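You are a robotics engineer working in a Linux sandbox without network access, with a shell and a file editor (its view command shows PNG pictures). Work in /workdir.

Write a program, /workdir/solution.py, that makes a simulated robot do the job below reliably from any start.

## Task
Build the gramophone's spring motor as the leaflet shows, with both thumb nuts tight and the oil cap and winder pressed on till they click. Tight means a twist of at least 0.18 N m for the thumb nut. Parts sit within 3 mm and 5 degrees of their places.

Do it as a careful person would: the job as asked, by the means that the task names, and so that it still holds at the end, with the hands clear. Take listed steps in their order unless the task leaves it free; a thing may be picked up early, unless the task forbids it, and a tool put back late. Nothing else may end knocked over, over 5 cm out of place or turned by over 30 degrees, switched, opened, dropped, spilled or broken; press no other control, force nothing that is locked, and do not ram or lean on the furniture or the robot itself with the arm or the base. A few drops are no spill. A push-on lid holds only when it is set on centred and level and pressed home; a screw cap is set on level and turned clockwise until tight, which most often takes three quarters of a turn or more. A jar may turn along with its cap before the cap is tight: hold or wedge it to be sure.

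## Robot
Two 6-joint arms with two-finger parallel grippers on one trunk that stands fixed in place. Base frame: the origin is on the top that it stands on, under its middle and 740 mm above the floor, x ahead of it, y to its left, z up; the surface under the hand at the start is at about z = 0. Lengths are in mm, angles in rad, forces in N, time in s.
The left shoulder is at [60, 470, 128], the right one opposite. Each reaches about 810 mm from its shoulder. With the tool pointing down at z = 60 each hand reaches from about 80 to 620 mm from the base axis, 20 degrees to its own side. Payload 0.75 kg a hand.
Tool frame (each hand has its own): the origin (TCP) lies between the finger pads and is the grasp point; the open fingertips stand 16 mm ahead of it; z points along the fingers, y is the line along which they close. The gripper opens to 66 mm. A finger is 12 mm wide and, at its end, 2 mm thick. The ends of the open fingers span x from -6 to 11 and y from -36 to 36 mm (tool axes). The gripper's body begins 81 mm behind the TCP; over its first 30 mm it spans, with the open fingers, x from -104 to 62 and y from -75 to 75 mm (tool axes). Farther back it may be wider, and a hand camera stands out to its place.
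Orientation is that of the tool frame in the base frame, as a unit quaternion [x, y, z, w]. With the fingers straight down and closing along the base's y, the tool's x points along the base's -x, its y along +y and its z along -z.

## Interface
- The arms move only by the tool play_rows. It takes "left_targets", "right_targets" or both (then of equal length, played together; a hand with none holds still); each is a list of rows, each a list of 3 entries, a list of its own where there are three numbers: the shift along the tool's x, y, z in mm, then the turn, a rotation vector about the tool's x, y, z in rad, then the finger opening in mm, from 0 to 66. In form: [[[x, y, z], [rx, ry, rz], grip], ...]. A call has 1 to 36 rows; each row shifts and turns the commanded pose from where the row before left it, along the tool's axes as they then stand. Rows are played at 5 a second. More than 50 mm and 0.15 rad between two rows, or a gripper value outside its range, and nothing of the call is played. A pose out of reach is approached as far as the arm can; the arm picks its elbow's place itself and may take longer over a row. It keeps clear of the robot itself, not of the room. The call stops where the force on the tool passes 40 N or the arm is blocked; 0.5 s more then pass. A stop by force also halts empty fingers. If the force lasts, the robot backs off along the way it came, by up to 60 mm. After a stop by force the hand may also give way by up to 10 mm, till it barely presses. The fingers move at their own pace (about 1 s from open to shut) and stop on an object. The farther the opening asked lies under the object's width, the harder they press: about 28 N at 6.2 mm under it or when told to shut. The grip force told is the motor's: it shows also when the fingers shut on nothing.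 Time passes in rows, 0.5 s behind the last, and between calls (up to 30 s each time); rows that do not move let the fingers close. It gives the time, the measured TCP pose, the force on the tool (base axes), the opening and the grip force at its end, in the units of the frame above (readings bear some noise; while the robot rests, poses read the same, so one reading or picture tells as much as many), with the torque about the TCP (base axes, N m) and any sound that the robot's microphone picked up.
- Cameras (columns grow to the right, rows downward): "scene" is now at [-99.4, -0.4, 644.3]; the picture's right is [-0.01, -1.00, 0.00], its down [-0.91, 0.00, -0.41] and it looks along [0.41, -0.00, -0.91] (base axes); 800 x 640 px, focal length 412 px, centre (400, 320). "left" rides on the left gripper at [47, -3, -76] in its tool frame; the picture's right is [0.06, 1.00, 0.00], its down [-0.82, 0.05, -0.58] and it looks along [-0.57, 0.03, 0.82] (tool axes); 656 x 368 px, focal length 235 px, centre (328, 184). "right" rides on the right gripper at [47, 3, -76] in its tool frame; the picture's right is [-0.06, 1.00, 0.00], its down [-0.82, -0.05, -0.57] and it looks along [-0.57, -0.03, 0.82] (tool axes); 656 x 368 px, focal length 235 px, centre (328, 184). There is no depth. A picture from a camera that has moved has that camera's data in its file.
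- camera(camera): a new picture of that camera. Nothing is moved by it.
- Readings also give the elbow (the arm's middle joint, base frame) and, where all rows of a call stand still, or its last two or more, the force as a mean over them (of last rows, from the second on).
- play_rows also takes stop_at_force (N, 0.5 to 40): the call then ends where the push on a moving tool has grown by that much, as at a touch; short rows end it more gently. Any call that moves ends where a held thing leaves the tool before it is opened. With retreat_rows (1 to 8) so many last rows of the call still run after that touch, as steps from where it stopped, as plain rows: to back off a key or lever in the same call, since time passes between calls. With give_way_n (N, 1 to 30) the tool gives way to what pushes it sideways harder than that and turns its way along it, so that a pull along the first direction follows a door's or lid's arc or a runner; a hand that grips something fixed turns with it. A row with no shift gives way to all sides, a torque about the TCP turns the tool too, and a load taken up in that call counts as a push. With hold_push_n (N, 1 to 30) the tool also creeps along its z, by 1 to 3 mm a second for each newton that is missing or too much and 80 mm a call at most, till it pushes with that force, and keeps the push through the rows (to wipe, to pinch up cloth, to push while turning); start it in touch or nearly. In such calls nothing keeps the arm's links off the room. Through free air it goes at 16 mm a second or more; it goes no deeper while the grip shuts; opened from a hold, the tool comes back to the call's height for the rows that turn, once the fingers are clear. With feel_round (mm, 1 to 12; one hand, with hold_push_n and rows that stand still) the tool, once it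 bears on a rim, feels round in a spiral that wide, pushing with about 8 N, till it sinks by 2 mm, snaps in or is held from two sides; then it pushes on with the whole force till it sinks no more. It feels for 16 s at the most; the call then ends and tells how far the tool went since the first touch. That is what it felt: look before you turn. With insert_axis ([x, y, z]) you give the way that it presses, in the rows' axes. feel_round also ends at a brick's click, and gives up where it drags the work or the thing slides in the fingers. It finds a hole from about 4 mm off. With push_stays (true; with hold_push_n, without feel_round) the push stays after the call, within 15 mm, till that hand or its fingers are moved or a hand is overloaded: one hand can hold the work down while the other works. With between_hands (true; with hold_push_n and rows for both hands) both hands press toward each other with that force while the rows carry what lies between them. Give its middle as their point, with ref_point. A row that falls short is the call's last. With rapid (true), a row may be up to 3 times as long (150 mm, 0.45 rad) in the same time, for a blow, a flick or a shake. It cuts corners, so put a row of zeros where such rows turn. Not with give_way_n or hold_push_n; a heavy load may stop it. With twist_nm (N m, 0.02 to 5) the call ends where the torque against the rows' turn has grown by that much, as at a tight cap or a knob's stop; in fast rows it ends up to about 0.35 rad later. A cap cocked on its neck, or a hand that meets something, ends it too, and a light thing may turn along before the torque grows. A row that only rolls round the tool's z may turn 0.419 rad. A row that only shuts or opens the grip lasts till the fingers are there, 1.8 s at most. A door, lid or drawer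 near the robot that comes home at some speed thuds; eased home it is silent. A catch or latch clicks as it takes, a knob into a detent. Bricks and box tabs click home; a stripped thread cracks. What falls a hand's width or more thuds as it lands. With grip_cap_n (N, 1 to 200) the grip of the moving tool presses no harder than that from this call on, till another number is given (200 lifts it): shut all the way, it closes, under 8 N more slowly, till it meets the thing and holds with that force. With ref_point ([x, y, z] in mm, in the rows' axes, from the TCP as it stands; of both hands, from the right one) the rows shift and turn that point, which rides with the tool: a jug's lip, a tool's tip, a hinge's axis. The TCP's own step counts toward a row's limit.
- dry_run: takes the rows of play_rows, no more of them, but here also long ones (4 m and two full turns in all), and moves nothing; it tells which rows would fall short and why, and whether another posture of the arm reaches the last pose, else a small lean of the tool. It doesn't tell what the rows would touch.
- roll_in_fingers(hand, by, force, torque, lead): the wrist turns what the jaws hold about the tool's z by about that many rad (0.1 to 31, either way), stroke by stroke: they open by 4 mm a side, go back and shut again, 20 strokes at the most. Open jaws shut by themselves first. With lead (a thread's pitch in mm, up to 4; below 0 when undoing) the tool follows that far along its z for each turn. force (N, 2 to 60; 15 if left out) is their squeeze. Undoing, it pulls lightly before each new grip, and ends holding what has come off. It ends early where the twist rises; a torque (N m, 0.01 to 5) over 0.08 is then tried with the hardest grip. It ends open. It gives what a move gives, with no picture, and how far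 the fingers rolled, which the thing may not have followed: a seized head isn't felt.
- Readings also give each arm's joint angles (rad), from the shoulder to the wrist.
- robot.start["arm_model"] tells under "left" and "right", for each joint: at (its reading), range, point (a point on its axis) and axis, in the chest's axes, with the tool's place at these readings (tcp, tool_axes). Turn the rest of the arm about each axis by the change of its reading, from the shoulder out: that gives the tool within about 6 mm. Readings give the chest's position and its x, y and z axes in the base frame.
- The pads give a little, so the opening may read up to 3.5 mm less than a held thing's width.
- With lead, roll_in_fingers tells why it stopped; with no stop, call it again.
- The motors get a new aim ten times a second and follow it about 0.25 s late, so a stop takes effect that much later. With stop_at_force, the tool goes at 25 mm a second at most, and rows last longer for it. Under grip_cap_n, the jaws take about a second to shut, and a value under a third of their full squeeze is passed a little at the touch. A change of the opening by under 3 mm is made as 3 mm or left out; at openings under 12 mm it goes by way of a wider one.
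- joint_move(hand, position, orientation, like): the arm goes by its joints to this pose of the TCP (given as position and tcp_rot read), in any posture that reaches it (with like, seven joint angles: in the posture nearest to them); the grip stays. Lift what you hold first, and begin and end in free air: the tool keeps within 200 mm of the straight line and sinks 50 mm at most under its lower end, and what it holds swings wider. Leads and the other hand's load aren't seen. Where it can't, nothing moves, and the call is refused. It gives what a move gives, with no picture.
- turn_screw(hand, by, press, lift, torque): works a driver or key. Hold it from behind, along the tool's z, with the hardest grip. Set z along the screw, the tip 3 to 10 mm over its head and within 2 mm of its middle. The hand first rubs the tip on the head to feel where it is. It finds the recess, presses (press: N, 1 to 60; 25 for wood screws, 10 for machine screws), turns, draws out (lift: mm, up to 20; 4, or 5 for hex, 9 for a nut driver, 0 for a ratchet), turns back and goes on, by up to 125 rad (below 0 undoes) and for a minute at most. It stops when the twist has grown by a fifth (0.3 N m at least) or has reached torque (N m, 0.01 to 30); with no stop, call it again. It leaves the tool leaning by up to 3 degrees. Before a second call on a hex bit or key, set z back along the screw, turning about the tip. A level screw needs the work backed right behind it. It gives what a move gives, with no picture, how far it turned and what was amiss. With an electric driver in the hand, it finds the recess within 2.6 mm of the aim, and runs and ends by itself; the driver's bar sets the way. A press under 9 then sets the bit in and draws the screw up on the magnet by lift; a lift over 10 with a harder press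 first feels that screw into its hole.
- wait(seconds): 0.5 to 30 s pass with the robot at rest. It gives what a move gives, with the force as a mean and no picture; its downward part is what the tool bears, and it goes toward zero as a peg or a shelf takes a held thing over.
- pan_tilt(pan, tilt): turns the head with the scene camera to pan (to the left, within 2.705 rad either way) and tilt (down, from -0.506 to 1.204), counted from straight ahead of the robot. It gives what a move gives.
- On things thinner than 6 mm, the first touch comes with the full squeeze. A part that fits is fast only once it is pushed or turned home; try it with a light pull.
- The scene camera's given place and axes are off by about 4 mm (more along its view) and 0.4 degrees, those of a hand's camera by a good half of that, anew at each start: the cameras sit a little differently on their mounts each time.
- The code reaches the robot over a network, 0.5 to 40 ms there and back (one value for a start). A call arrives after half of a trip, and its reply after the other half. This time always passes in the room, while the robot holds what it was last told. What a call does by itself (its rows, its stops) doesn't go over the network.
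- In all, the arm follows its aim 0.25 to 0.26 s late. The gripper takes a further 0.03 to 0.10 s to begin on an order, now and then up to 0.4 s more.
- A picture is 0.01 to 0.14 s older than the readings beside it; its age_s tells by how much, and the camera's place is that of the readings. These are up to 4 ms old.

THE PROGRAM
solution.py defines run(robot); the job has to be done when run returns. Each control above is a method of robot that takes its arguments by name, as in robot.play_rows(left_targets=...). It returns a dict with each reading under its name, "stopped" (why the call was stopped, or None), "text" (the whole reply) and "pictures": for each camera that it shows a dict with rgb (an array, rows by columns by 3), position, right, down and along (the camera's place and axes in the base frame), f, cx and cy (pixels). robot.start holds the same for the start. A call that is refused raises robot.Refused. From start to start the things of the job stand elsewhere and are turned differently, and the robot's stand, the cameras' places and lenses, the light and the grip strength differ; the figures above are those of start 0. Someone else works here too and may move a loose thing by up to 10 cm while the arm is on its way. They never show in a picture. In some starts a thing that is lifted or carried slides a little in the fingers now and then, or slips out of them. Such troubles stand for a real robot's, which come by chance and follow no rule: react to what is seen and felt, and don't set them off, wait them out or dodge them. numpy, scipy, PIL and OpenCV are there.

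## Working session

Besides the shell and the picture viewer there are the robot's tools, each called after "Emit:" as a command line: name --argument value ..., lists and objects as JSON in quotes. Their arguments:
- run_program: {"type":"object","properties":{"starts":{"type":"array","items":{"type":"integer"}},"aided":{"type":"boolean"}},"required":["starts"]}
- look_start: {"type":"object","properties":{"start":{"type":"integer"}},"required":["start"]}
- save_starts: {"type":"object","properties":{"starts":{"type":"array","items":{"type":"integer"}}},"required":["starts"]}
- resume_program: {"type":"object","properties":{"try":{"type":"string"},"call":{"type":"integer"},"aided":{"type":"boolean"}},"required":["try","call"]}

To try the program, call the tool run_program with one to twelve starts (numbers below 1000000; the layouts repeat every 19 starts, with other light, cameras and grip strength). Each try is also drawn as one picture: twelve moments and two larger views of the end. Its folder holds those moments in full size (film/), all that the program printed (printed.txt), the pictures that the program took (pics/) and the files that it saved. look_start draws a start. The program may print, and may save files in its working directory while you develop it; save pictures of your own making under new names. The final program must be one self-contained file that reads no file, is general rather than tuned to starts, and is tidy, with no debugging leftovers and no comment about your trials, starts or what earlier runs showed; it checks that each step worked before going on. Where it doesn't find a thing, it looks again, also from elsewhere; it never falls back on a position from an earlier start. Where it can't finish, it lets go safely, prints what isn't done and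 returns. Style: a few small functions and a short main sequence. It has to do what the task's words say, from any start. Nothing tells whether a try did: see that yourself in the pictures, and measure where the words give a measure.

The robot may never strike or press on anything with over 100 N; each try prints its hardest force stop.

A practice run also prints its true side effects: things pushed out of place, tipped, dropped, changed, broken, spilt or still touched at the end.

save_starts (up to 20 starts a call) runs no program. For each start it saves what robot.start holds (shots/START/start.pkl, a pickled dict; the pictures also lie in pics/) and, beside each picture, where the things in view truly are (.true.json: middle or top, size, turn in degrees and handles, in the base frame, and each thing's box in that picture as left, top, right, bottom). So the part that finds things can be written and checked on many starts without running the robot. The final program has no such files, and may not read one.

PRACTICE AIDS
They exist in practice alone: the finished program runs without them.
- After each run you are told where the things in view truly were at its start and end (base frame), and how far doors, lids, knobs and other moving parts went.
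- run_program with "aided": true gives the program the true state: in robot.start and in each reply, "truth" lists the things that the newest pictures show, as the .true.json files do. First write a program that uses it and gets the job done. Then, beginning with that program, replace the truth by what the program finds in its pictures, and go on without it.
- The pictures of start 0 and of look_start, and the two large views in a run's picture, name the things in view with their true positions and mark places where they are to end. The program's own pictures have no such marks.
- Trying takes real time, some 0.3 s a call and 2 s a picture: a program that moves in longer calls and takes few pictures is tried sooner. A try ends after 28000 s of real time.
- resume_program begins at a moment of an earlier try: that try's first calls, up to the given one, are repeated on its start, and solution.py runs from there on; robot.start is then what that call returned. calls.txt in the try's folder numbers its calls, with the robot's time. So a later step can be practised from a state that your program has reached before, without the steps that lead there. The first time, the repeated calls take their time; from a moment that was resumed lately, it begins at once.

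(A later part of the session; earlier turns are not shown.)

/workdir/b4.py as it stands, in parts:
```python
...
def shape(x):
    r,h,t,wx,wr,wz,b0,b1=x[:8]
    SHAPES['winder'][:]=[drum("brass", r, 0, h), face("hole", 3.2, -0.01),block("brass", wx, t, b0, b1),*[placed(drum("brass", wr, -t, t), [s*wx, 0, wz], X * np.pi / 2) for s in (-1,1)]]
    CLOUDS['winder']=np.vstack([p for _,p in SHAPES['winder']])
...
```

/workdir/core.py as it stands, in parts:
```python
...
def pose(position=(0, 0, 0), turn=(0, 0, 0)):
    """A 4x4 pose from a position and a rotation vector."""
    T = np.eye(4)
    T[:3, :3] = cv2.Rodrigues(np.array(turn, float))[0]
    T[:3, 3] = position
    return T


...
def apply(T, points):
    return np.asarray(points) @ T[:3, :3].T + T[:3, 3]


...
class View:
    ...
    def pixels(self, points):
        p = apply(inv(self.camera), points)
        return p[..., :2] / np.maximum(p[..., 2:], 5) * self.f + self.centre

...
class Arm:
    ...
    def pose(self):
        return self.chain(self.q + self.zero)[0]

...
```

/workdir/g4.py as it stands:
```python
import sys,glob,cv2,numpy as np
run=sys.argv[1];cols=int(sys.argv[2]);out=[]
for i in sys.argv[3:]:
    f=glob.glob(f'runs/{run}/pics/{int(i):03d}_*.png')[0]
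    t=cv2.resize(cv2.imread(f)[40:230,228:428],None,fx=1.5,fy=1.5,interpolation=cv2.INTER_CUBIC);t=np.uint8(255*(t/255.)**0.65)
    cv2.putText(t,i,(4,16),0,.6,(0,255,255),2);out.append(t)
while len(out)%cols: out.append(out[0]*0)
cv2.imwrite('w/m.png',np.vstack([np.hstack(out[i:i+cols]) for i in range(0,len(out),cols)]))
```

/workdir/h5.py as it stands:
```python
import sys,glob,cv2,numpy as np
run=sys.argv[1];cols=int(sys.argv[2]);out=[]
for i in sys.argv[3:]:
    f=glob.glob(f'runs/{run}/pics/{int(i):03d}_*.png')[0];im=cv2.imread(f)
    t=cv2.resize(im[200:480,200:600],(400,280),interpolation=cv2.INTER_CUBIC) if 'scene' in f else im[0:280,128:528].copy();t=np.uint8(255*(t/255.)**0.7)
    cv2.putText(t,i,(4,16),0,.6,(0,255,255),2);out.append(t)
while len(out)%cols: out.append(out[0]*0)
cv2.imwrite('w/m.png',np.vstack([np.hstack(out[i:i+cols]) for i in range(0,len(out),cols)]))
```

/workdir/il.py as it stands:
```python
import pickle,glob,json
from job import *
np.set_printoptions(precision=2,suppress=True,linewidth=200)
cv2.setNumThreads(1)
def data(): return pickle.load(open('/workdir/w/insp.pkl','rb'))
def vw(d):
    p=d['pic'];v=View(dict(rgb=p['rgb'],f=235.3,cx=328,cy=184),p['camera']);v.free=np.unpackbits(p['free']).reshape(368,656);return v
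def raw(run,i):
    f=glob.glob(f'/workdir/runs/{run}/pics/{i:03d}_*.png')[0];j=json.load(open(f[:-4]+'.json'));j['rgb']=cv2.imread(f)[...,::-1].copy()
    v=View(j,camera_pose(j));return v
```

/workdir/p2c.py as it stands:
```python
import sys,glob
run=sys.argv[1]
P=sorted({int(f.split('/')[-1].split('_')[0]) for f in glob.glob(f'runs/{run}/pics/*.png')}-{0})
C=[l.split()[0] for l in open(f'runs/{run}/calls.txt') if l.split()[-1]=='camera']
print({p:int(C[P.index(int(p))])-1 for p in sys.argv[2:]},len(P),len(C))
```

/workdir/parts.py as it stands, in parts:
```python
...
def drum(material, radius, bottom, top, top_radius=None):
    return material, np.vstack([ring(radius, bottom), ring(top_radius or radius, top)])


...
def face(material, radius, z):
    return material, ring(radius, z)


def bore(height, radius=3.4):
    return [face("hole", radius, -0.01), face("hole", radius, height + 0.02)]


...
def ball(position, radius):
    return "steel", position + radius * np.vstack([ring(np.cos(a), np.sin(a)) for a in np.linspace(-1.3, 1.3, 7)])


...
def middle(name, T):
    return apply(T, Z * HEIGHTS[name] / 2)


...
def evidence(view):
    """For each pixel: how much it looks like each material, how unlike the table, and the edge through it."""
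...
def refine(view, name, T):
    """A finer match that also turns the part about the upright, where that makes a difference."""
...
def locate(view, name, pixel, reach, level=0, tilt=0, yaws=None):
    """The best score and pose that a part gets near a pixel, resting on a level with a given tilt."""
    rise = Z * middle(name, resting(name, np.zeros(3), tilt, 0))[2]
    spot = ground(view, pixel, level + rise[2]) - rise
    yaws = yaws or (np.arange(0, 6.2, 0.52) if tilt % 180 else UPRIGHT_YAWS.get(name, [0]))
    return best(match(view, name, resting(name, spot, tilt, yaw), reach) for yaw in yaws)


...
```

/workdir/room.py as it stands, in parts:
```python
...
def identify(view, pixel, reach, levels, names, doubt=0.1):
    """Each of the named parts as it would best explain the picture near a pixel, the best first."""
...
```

```bash
cd /workdir && python3 g4.py 051_start178 5 300 302 321 323 327 464 597 718 857 995 && cp w/m.png w/m1.png; ls runs/051_start180/pics | grep png | sed -n '/^4[5-9]\|^[5-9]/p' | tr '\n' ' ' | sed 's/.png//g' | head -c 1500; cat runs/051_start180/printed.txt | sort | uniq -c
```

```text
450_left 456_scene 481_left 483_left 497_scene 502_left 512_right 517_scene 522_left 535_scene 540_left 549_right 555_scene 560_left 573_scene 578_left 583_scene 588_left 601_scene 606_right 611_scene 616_left 629_scene 634_left 643_right 653_right 658_scene 663_left 676_scene 681_right 686_scene 691_left 704_scene 709_left 718_right 727_right 733_scene 738_left 751_scene 756_left 769_scene 774_left 783_right 792_right 797_scene 802_left 815_scene 820_left 829_right 838_right 843_scene 848_left 861_scene 866_right 871_scene 876_left 889_scene 894_left 899_scene 904_left 917_scene 922_left 931_right 940_right 945_scene 950_left 963_scene 968_left 977_right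 982_scene 987_left       1 Not done: governor on post 5, pillar on post 1, pillar on post 6, motor bridge on post 4, rubber cushion on post 1, rubber cushion on post 6, thumb nut on post 1, thumb nut on post 6, winder on post 2, turntable hub on post 4, oil cap on post 5
     20 Setback with the governor: the governor isn't where it was seen
      1 Stopped: governor on post 5: the governor isn't where it was seen
```

View /workdir/w/m1.png

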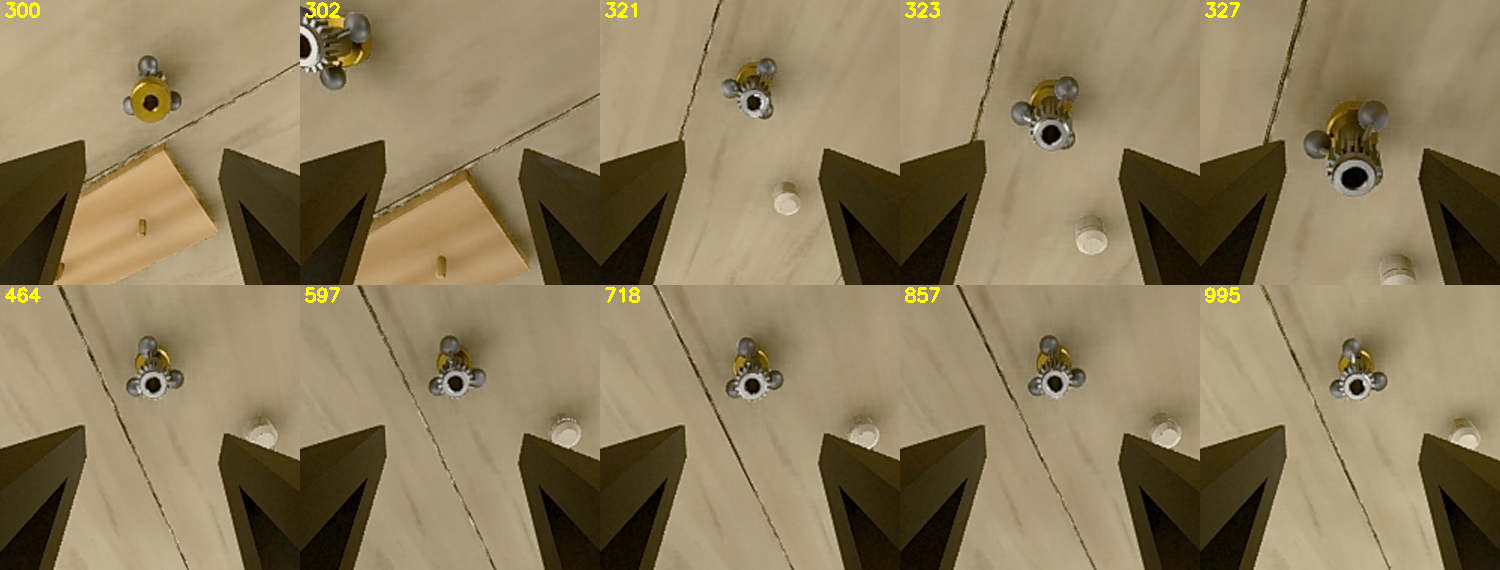

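```bash
cd /workdir && python3 g4.py 051_start180 5 481 483 502 522 560 578 588 616 663 691 738 756 802 848 876 && cp w/m.png w/m1.png
```

```text
(no output)
```

View /workdir/w/m1.png

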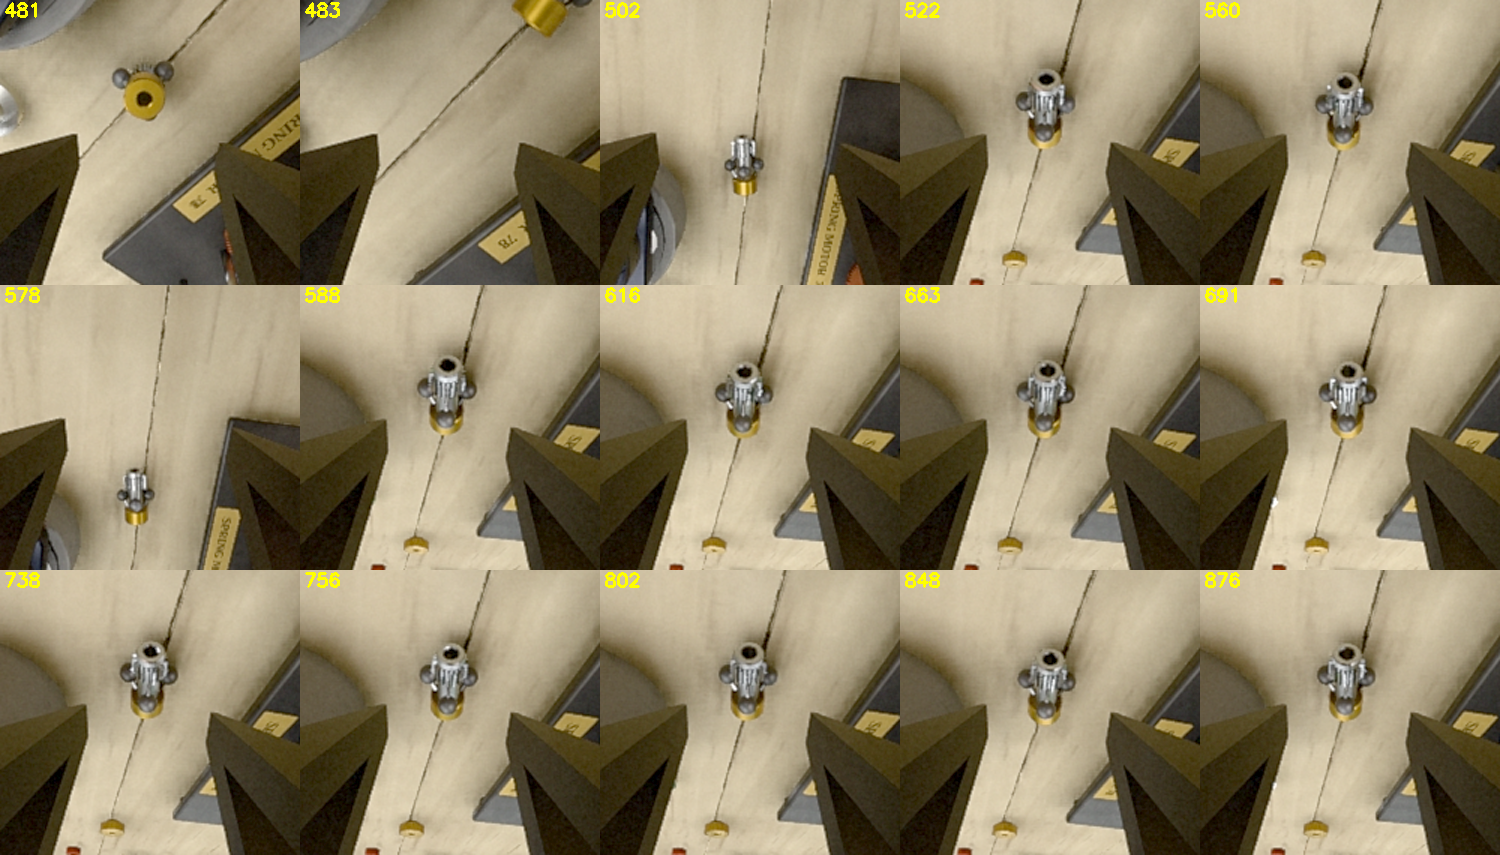

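```bash
cd /workdir && cat > i2.py <<'EOF'
from il import *
A=data()
D=[d for d in A if d['name']=='governor']
for d in D:
    if d['lying']: print(d['run'],d['i'],d['own'],d['tilt'],d['v'],d['centre'])
def tile(w,T,px):
    x,y=np.int32(px);im=cv2.resize(np.ascontiguousarray(w.rgb[max(y-40,0):y+40,x-40:x+40]),(320,320),interpolation=cv2.INTER_CUBIC);im=np.uint8(255*(im/255.)**.7)
    im2=im.copy()
    for _,p in SHAPES['governor']:
        q=(w.pixels(apply(T,p))-[x-40,max(y-40,0)]+.5)*4-.5;cv2.polylines(im2,[cv2.convexHull(np.int32(q))],True,(255,0,0),1)
    return np.vstack([im,im2])
out=[]
items=[(vw(d),d['centre'],90) for d in D if d['lying']][::3]
for w,c,t in items:
    s,T=refine(w,'governor',locate(w,'governor',w.pixels(c),16,0,t)[1]);print(s);out.append(tile(w,T,w.pixels(middle('governor',T))))
for run,i,p,t in ('051_start180',522,(146,105),90),('051_start178',464,(152,88),180):
    w=raw(run,i);s,T=refine(w,'governor',locate(w,'governor',np.array(p)/1.5+[228,40],16,0,t)[1]);print(s);out.append(tile(w,T,w.pixels(middle('governor',T))))
cv2.imwrite('w/m.png',np.hstack(out)[...,::-1])
EOF
python3 i2.py
```

```text
022_start3 34 0.52 96 [310.8 156.2  10.2] [311.4 135.8   9. ]
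023_start49 37 0.41 96 [390.9 254.7  10.2] [372.9 268.7   9. ]
023_start49 38 0.45 96 [386.4 252.5  10.2] [372.9 268.7   9. ]
025_start51 57 0.48 95 [403.2 -42.4  10.2] [383.9 -51.2  14. ]
025_start60 42 0.49 96 [312.6 155.9  10.3] [312.2 135.5   9. ]
031_start114 50 0.53 96 [461.6 242.5  10.2] [439.2 237.9   9. ]
031_start114 53 0.51 96 [325.5 -17.9  10.2] [317.2   2.9   9. ]
031_start117 38 0.42 96 [312.1 156.7  10.2] [311.  136.2   9. ]
053_start180 0 0.39 95 [89.3 68.2 10.2] [89. 49. 14.]
0.5471239686012268
0.5168850421905518
0.5543103218078613
0.40358448028564453
0.5623184442520142
```

View /workdir/w/m.png

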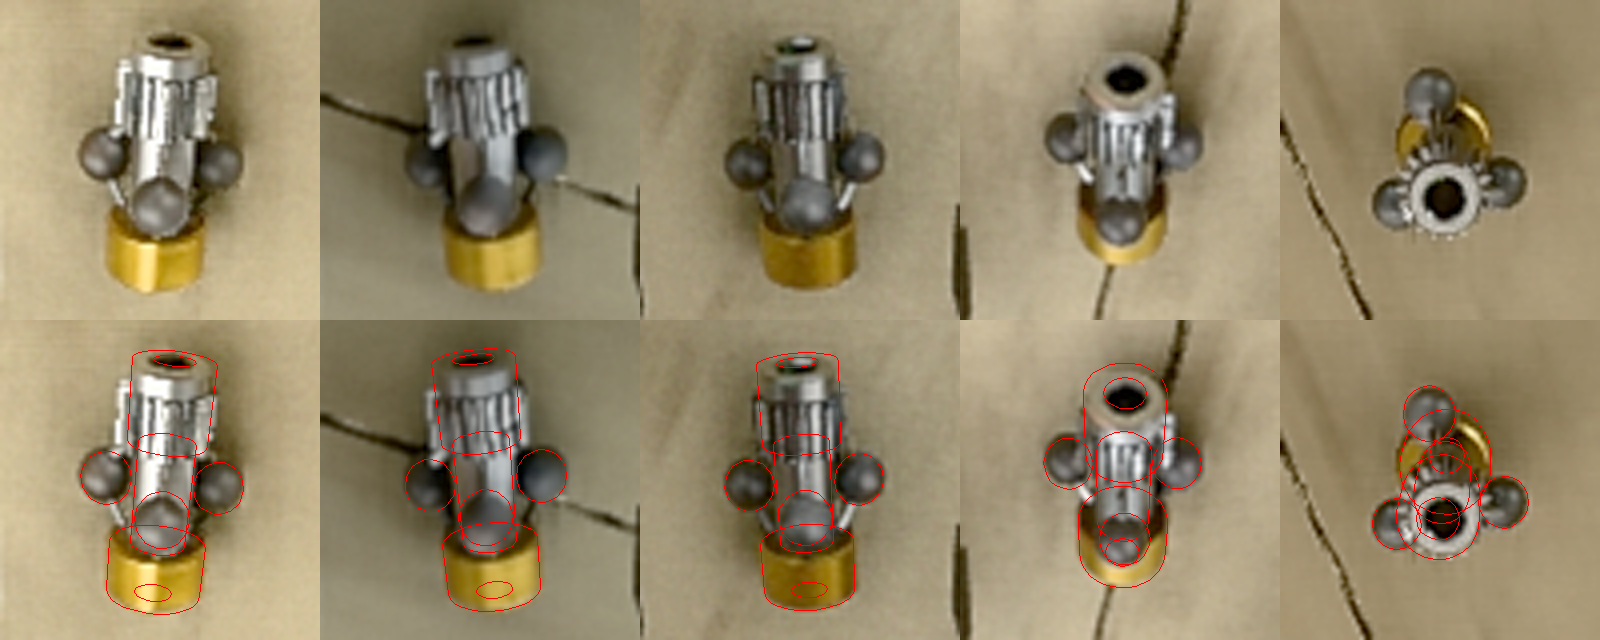

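```bash
cd /workdir && cat > i3.py <<'EOF'
from il import *
MATERIALS['metal']=(1,MATERIALS['steel'][1],MATERIALS['mirror'][1])
A=data()
G=[d for d in A if d['name']=='governor']
LY=[(vw(d),None,d['centre']) for d in G if d['lying']]
LY=[(w,w.pixels(c),0) for w,_,c in LY]+[(raw('051_start180',i),np.array((146,105))/1.5+[228,40],0) for i in (522,616,802)]
INV=[(raw('051_start178',i),np.array(p)/1.5+[228,40],0) for i,p in ((321,(152,88)),(464,(152,88)),(995,(155,88)))]
UP=[(w,w.pixels(d['v']+Z*20),d['v'][2]) for d in G[::3] if not d['lying'] for w in [vw(d)]]
OT=[(w,w.pixels(d['v']+Z*15),d['v'][2]) for n in ('pillar','turntable hub','brass wheel','ratchet') for d in [d for d in A if d['name']==n and d['v'][2]<30][::14] for w in [vw(d)]]
OWN=np.array([d['own'] for n in ('pillar','turntable hub','brass wheel','ratchet') for d in [d for d in A if d['name']==n and d['v'][2]<30][::14]])
for w,_,_ in LY+INV+UP+OT: w.maps=evidence(w)
def sc(S,t): return np.array([refine(w,'governor',locate(w,'governor',p,16,l,t)[1])[0] for w,p,l in S])
U=sc(UP,0);print('up',U.min(),np.median(U),'lying as up',sc(LY,0).max(),'inv as up',sc(INV,0))
balls=lambda m:[(m,ball([11.5 * np.cos(a), 11.5 * np.sin(a), 22], 4.3)[1]) for a in np.radians([90, 210, 330])]
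def mk(m,b): return [drum(m,5.6,0,4),drum(m,7.4,4,14),drum(m,4.8,14,31),drum('brass',8.5,31,40.5),*bore(40.5,3.1),*balls(b)]
for tag,s in dict(now=SHAPES['governor'],mirror=mk('mirror','steel'),steel=mk('steel','steel'),metal=mk('metal','metal'),steelface=mk('steel','steel')+[face('steel',5.5,-0.005)]).items():
    LYING_SHAPES['governor']=s
    print(tag,'lying',sc(LY,90),'inv',sc(INV,180),'\n    lying as inv',sc(LY,180).max().round(2),'inv as lying',sc(INV,90),'margin up',np.sort(U-sc(UP,90))[:2],np.sort(U-sc(UP,180))[:2],'others',np.sort(OWN-sc(OT,90))[:3],np.sort(OWN-sc(OT,180))[:3],flush=True)
EOF
time python3 i3.py
```

```text
up 0.6746521592140198 0.7644680738449097 lying as up 0.22372519969940186 inv as up [0.35 0.34 0.31]
now lying [0.55 0.44 0.46 0.52 0.53 0.57 0.55 0.46 0.42 0.4  0.41 0.43] inv [0.6  0.56 0.57] 
    lying as inv 0.39 inv as lying [0.23 0.24 0.24] margin up [0.41 0.42] [0.27 0.3 ] others [0.27 0.27 0.29] [0.22 0.28 0.3 ]
mirror lying [0.55 0.44 0.45 0.51 0.52 0.56 0.54 0.48 0.44 0.43 0.43 0.44] inv [0.6  0.56 0.56] 
    lying as inv 0.37 inv as lying [0.21 0.23 0.25] margin up [0.45 0.47] [0.3 0.3] others [0.25 0.29 0.29] [0.2  0.28 0.3 ]
steel lying [0.65 0.52 0.55 0.6  0.61 0.62 0.63 0.56 0.55 0.54 0.55 0.54] inv [0.63 0.6  0.61] 
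    lying as inv 0.4 inv as lying [0.27 0.25 0.23] margin up [0.47 0.48] [0.31 0.31] others [0.17 0.22 0.22] [0.13 0.23 0.24]
metal lying [0.57 0.45 0.45 0.5  0.54 0.6  0.57 0.49 0.47 0.47 0.47 0.47] inv [0.63 0.6  0.61] 
    lying as inv 0.38 inv as lying [0.24 0.25 0.25] margin up [0.46 0.46] [0.32 0.33] others [0.19 0.23 0.24] [0.11 0.22 0.23]
steelface lying [0.64 0.52 0.55 0.61 0.61 0.62 0.62 0.56 0.56 0.54 0.55 0.54] inv [0.64 0.61 0.62] 
    lying as inv 0.38 inv as lying [0.27 0.25 0.22] margin up [0.46 0.47] [0.31 0.31] others [0.17 0.21 0.23] [0.13 0.23 0.25]
real	1m20.046s
user	1m16.107s
sys	0m2.753s
```

```bash
cd /workdir && cat runs/051_start179/printed.txt; ls runs/051_start179/pics | grep png | sed -n '/^[2-5]/p' | tr '\n' ' ' | sed 's/.png//g' | head -c 900; python3 g4.py 051_start179 5 315 337 358 379 399 && cp w/m.png w/m1.png;  python3 g4.py 051_start176 5 510 512 517 522 531 && cp w/m.png w/m2.png; python3 g4.py 051_start183 5 546 548 553 562 562 && python3 -c "
import cv2,numpy as np
cv2.imwrite('w/m1.png',np.vstack([cv2.imread(f'w/{n}.png') for n in ('m1','m2','m')]))"
```

```text
Setback with the brass wheel: the brass wheel isn't where it was seen
Setback with the brass wheel: the brass wheel isn't where it was seen
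Setback with the brass wheel: the brass wheel isn't where it was seen
Setback with the brass wheel: the brass wheel isn't where it was seen
Setback with the winder: the hands can't meet
The spring motor is built.
207_left 215_left 221_scene 228_left 231_left 237_left 256_scene 262_right 264_right 271_right 280_right 297_right 303_right 308_scene 315_left 330_scene 337_left 351_scene 358_left 372_scene 379_left 393_scene 399_left 401_left 406_left 420_right 422_right 425_right 438_right 442_right 449_right 454_scene 459_left 461_left 463_left 471_left 477_left 483_left 488_scene 493_right 495_right 497_right 516_scene 521_left 523_left 525_left 533_left 538_left 546_left 552_scene 557_right 559_right 561_right 569_right 573_right 581_right 587_scene 592_right 594_right 596_right 
```

View /workdir/w/m1.png

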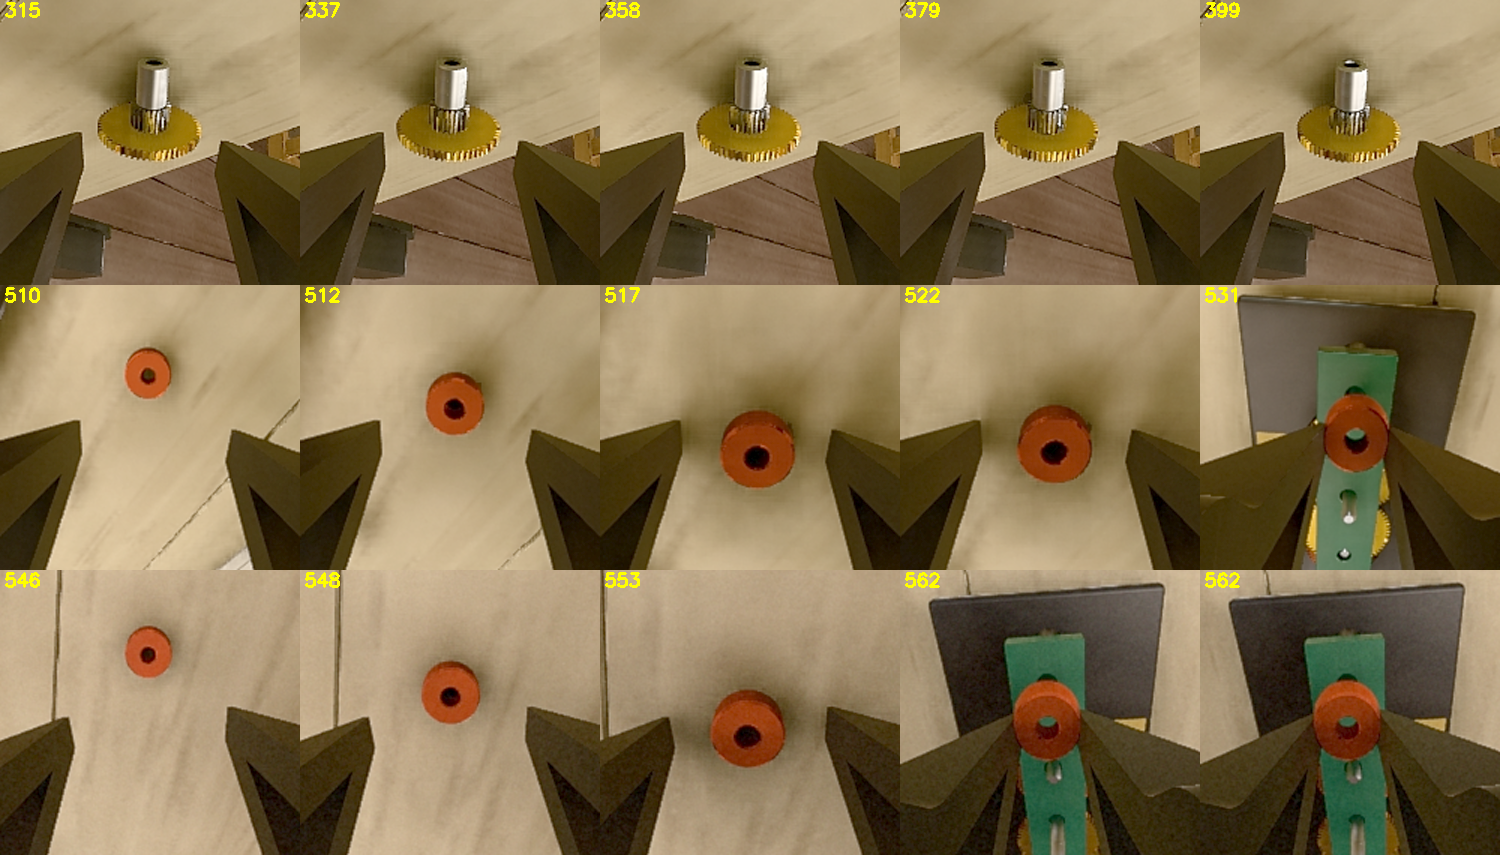

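```bash
cd /workdir && cat > i4.py <<'EOF'
from il import *
A=data()
name='brass wheel'
G=[d for d in A if d['name']==name]
LY=[(vw(d),d['centre']) for d in G if d['tilt'] and 30<d['tilt']<100]
LY=[(w,w.pixels(c),0) for w,c in LY]+[(raw('051_start179',i),np.array((150,110))/1.5+[228,40],0) for i in (315,337,399)]
INV=[(w,w.pixels(d['centre']),0) for d in G if d['tilt']==180 for w in [vw(d)]][::2]
for w,_,_ in LY+INV: w.maps=evidence(w)
def sc(S,t,name=name): return np.array([refine(w,name,locate(w,name,p,16,l,t)[1])[0] for w,p,l in S])
w,p,_=LY[-3]
print([(t.name,round(t.score,2),t.pose[2,2].round(2)) for t in identify(w,p,16,np.zeros(GRID.shape[:2]),SMALL_PARTS,0.04)[:5]])
def mk(m,m2): return [drum(m, 6, 0, 17), drum(m2, 8.6, 17, 27), drum("brass", 22.8, 27, 32),drum("brass", 7.5, 32, 40.5), *bore(40.5)]
for tag,s in dict(now=SHAPES[name],steel=mk('steel','steel'),sm=mk('steel','mirror')).items():
    LYING_SHAPES[name]=s
    print(tag,'lying',sc(LY,61),'inv',sc(INV,180),'lying as fibre',sc(LY,116,'fibre wheel').max(),flush=True)
def tile(w,T,px,name):
    x,y=np.int32(px);im=cv2.resize(np.ascontiguousarray(w.rgb[max(y-50,0):y+50,x-50:x+50]),(300,300),interpolation=cv2.INTER_CUBIC);im=np.uint8(255*(im/255.)**.7)
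    im2=im.copy()
    for _,p in SHAPES[name]:
        q=(w.pixels(apply(T,p))-[x-50,max(y-50,0)]+.5)*3-.5;cv2.polylines(im2,[cv2.convexHull(np.int32(q))],True,(255,0,0),1)
    return np.vstack([im,im2])
out=[]
for w,p,l in LY[::4]+INV[:1]:
    s,T=refine(w,name,locate(w,name,p,16,0,61 if len(out)<4 else 180)[1]);out.append(tile(w,T,w.pixels(middle(name,T)),name))
cv2.imwrite('w/m.png',np.hstack(out)[...,::-1])
name='pillar'
G=[d for d in A if d['name']==name]
LY=[(w,w.pixels(d['centre']),0) for d in G if d['tilt']==90 for w in [vw(d)]]
UP=[(w,w.pixels(d['v']+Z*20),d['v'][2]) for d in G[::6] if d['tilt']==0 for w in [vw(d)]]
U=sc(UP,0,name);print('pillar up',np.sort(U)[:4],np.median(U),'lying as up',sc(LY,0,name))
for tag,s in dict(now=SHAPES[name],steel=[drum('steel',9,0,42),*bore(42)],mirror=[drum('mirror',9,0,42),*bore(42)]).items():
    LYING_SHAPES[name]=s
    print(tag,'lying',sc(LY,90,name),'margin',np.sort(U-sc(UP,90,name))[:4],flush=True)
EOF
time python3 i4.py
```

```text
[('thumb nut', np.float64(0.46), np.float64(0.0)), ('brass wheel', np.float64(0.43), np.float64(1.0)), ('thumb nut', np.float64(0.36), np.float64(1.0)), ('brass wheel', np.float64(0.34), np.float64(0.48)), ('winder', np.float64(0.33), np.float64(-0.31))]
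now lying [0.73 0.61 0.66 0.65 0.64 0.64 0.62 0.61 0.63 0.45 0.68 0.65 0.62] inv [0.67 0.85 0.83 0.82 0.79 0.75 0.77] lying as fibre 0.3145577609539032
steel lying [0.75 0.61 0.68 0.7  0.64 0.64 0.59 0.59 0.65 0.42 0.68 0.62 0.62] inv [0.63 0.81 0.8  0.78 0.72 0.69 0.72] lying as fibre 0.3145577609539032
sm lying [0.75 0.61 0.66 0.66 0.62 0.64 0.59 0.57 0.61 0.42 0.65 0.62 0.6 ] inv [0.61 0.79 0.78 0.76 0.71 0.67 0.72] lying as fibre 0.3145577609539032
pillar up [0.54 0.56 0.59 0.59] 0.6303236186504364 lying as up [0.2  0.24 0.28 0.26 0.2  0.17]
now lying [0.51 0.47 0.59 0.54 0.53 0.46] margin [0.17 0.2  0.25 0.27]
steel lying [0.64 0.66 0.65 0.63 0.53 0.61] margin [0.25 0.25 0.26 0.29]
mirror lying [0.51 0.47 0.59 0.54 0.53 0.46] margin [0.17 0.2  0.25 0.27]
real	0m36.660s
user	0m33.719s
sys	0m2.294s
```

View /workdir/w/m.png

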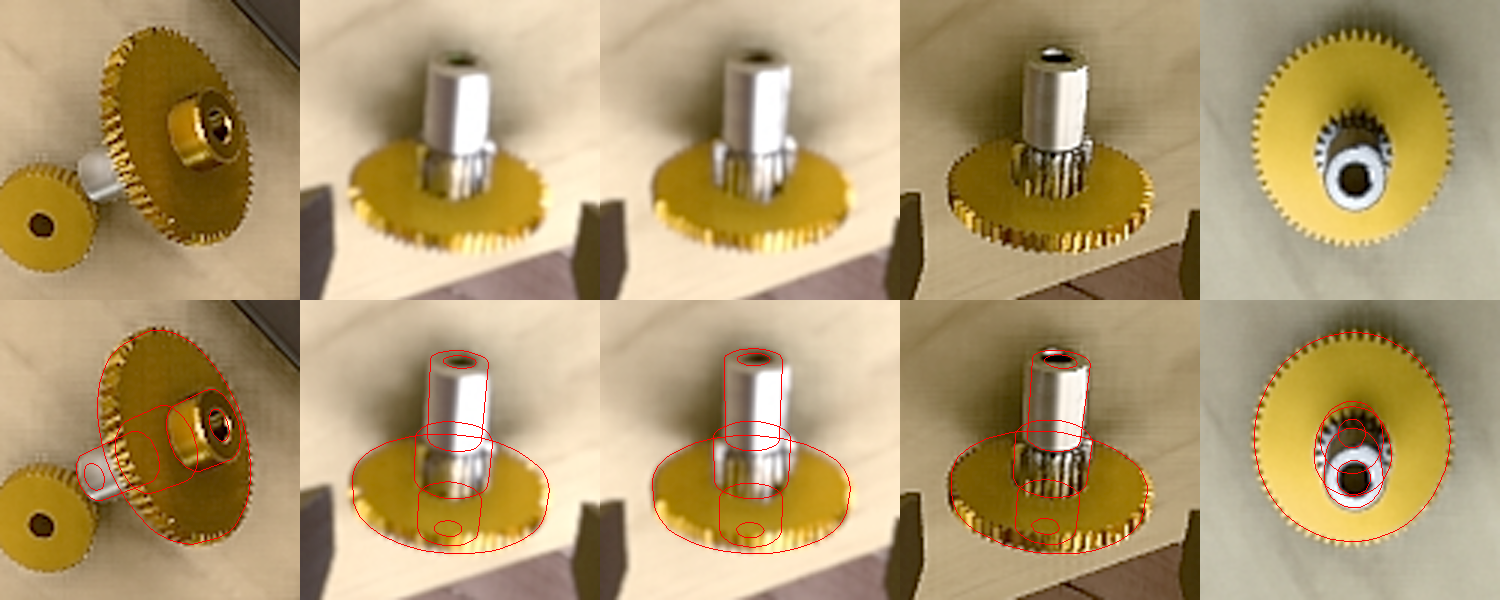

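```bash
cd /workdir && cat runs/051_start184/printed.txt; ls runs/051_start184/pics | grep png | sed -n '/^4[5-9]\|^[5-9]/p' | tr '\n' ' ' | sed 's/.png//g' | head -c 1200; echo; sed -n '465,492p' runs/051_start184/calls.txt | cut -c1-150
```

```text
Setback with the brass wheel: stopped in row 3 (right hand): the held thing left the tool; the commanded pose is now the measured one
Setback with the governor: the governor slipped out of the fingers
Setback with the governor: it isn't on its post
Setback with the governor: stopped in row 1 (right hand): the held thing left the tool; the commanded pose is now the measured one
Setback with the governor: it can't be seen or got at
Setback with the governor: stopped in row 3 (left hand): the held thing left the tool; the commanded pose is now the measured one
The spring motor is built.
454_scene 459_left 461_left 464_left 483_scene 488_right 490_right 492_right 513_scene 518_right 519_right 532_scene 537_right 546_right 556_left 566_right 575_left 585_right 594_left 603_right 613_right 622_left 631_right 636_scene 641_right 643_right 645_right 672_scene 677_left 687_right 696_left 705_right 715_left 724_right 733_right 742_left 751_right 757_scene 762_right 764_right 770_right 796_scene 801_left 810_left 820_right 829_left 838_right 847_left 857_right 866_right 875_left 884_right 889_scene 894_right 896_right 898_right 924_scene 929_left 938_right 947_left 957_right 966_left 975_right 984_left 993_right 
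465 607.4 s play_rows
466 608.1 s play_rows
467 608.1 s dry_run
468 611.8 s play_rows
469 612.5 s joint_move
470 613.5 s play_rows
471 613.5 s camera
472 622.5 s dry_run
473 626.2 s play_rows
474 627.0 s joint_move
475 627.7 s play_rows
476 627.7 s camera
477 627.7 s camera
478 628.7 s joint_move
479 629.6 s play_rows
480 630.4 s play_rows
481 631.1 s play_rows
482 631.8 s joint_move
483 632.7 s play_rows
484 633.6 s play_rows
485 634.3 s play_rows
486 634.4 s dry_run
487 638.1 s play_rows
488 638.8 s joint_move
489 639.5 s play_rows
490 639.5 s camera
491 648.7 s dry_run
492 652.0 s play_rows
```

```bash
cd /workdir && python3 h5.py 051_start184 4 464 483 488 490 492 513 518 519 532 537 546 556 && cp w/m.png w/m1.png; python3 p2c.py 051_start184 464 483 488 492 513 518 519 532
```

```text
{'464': 423, '483': 441, '488': 446, '492': 450, '513': 470, '518': 475, '519': 476, '532': 489} 358 358
```

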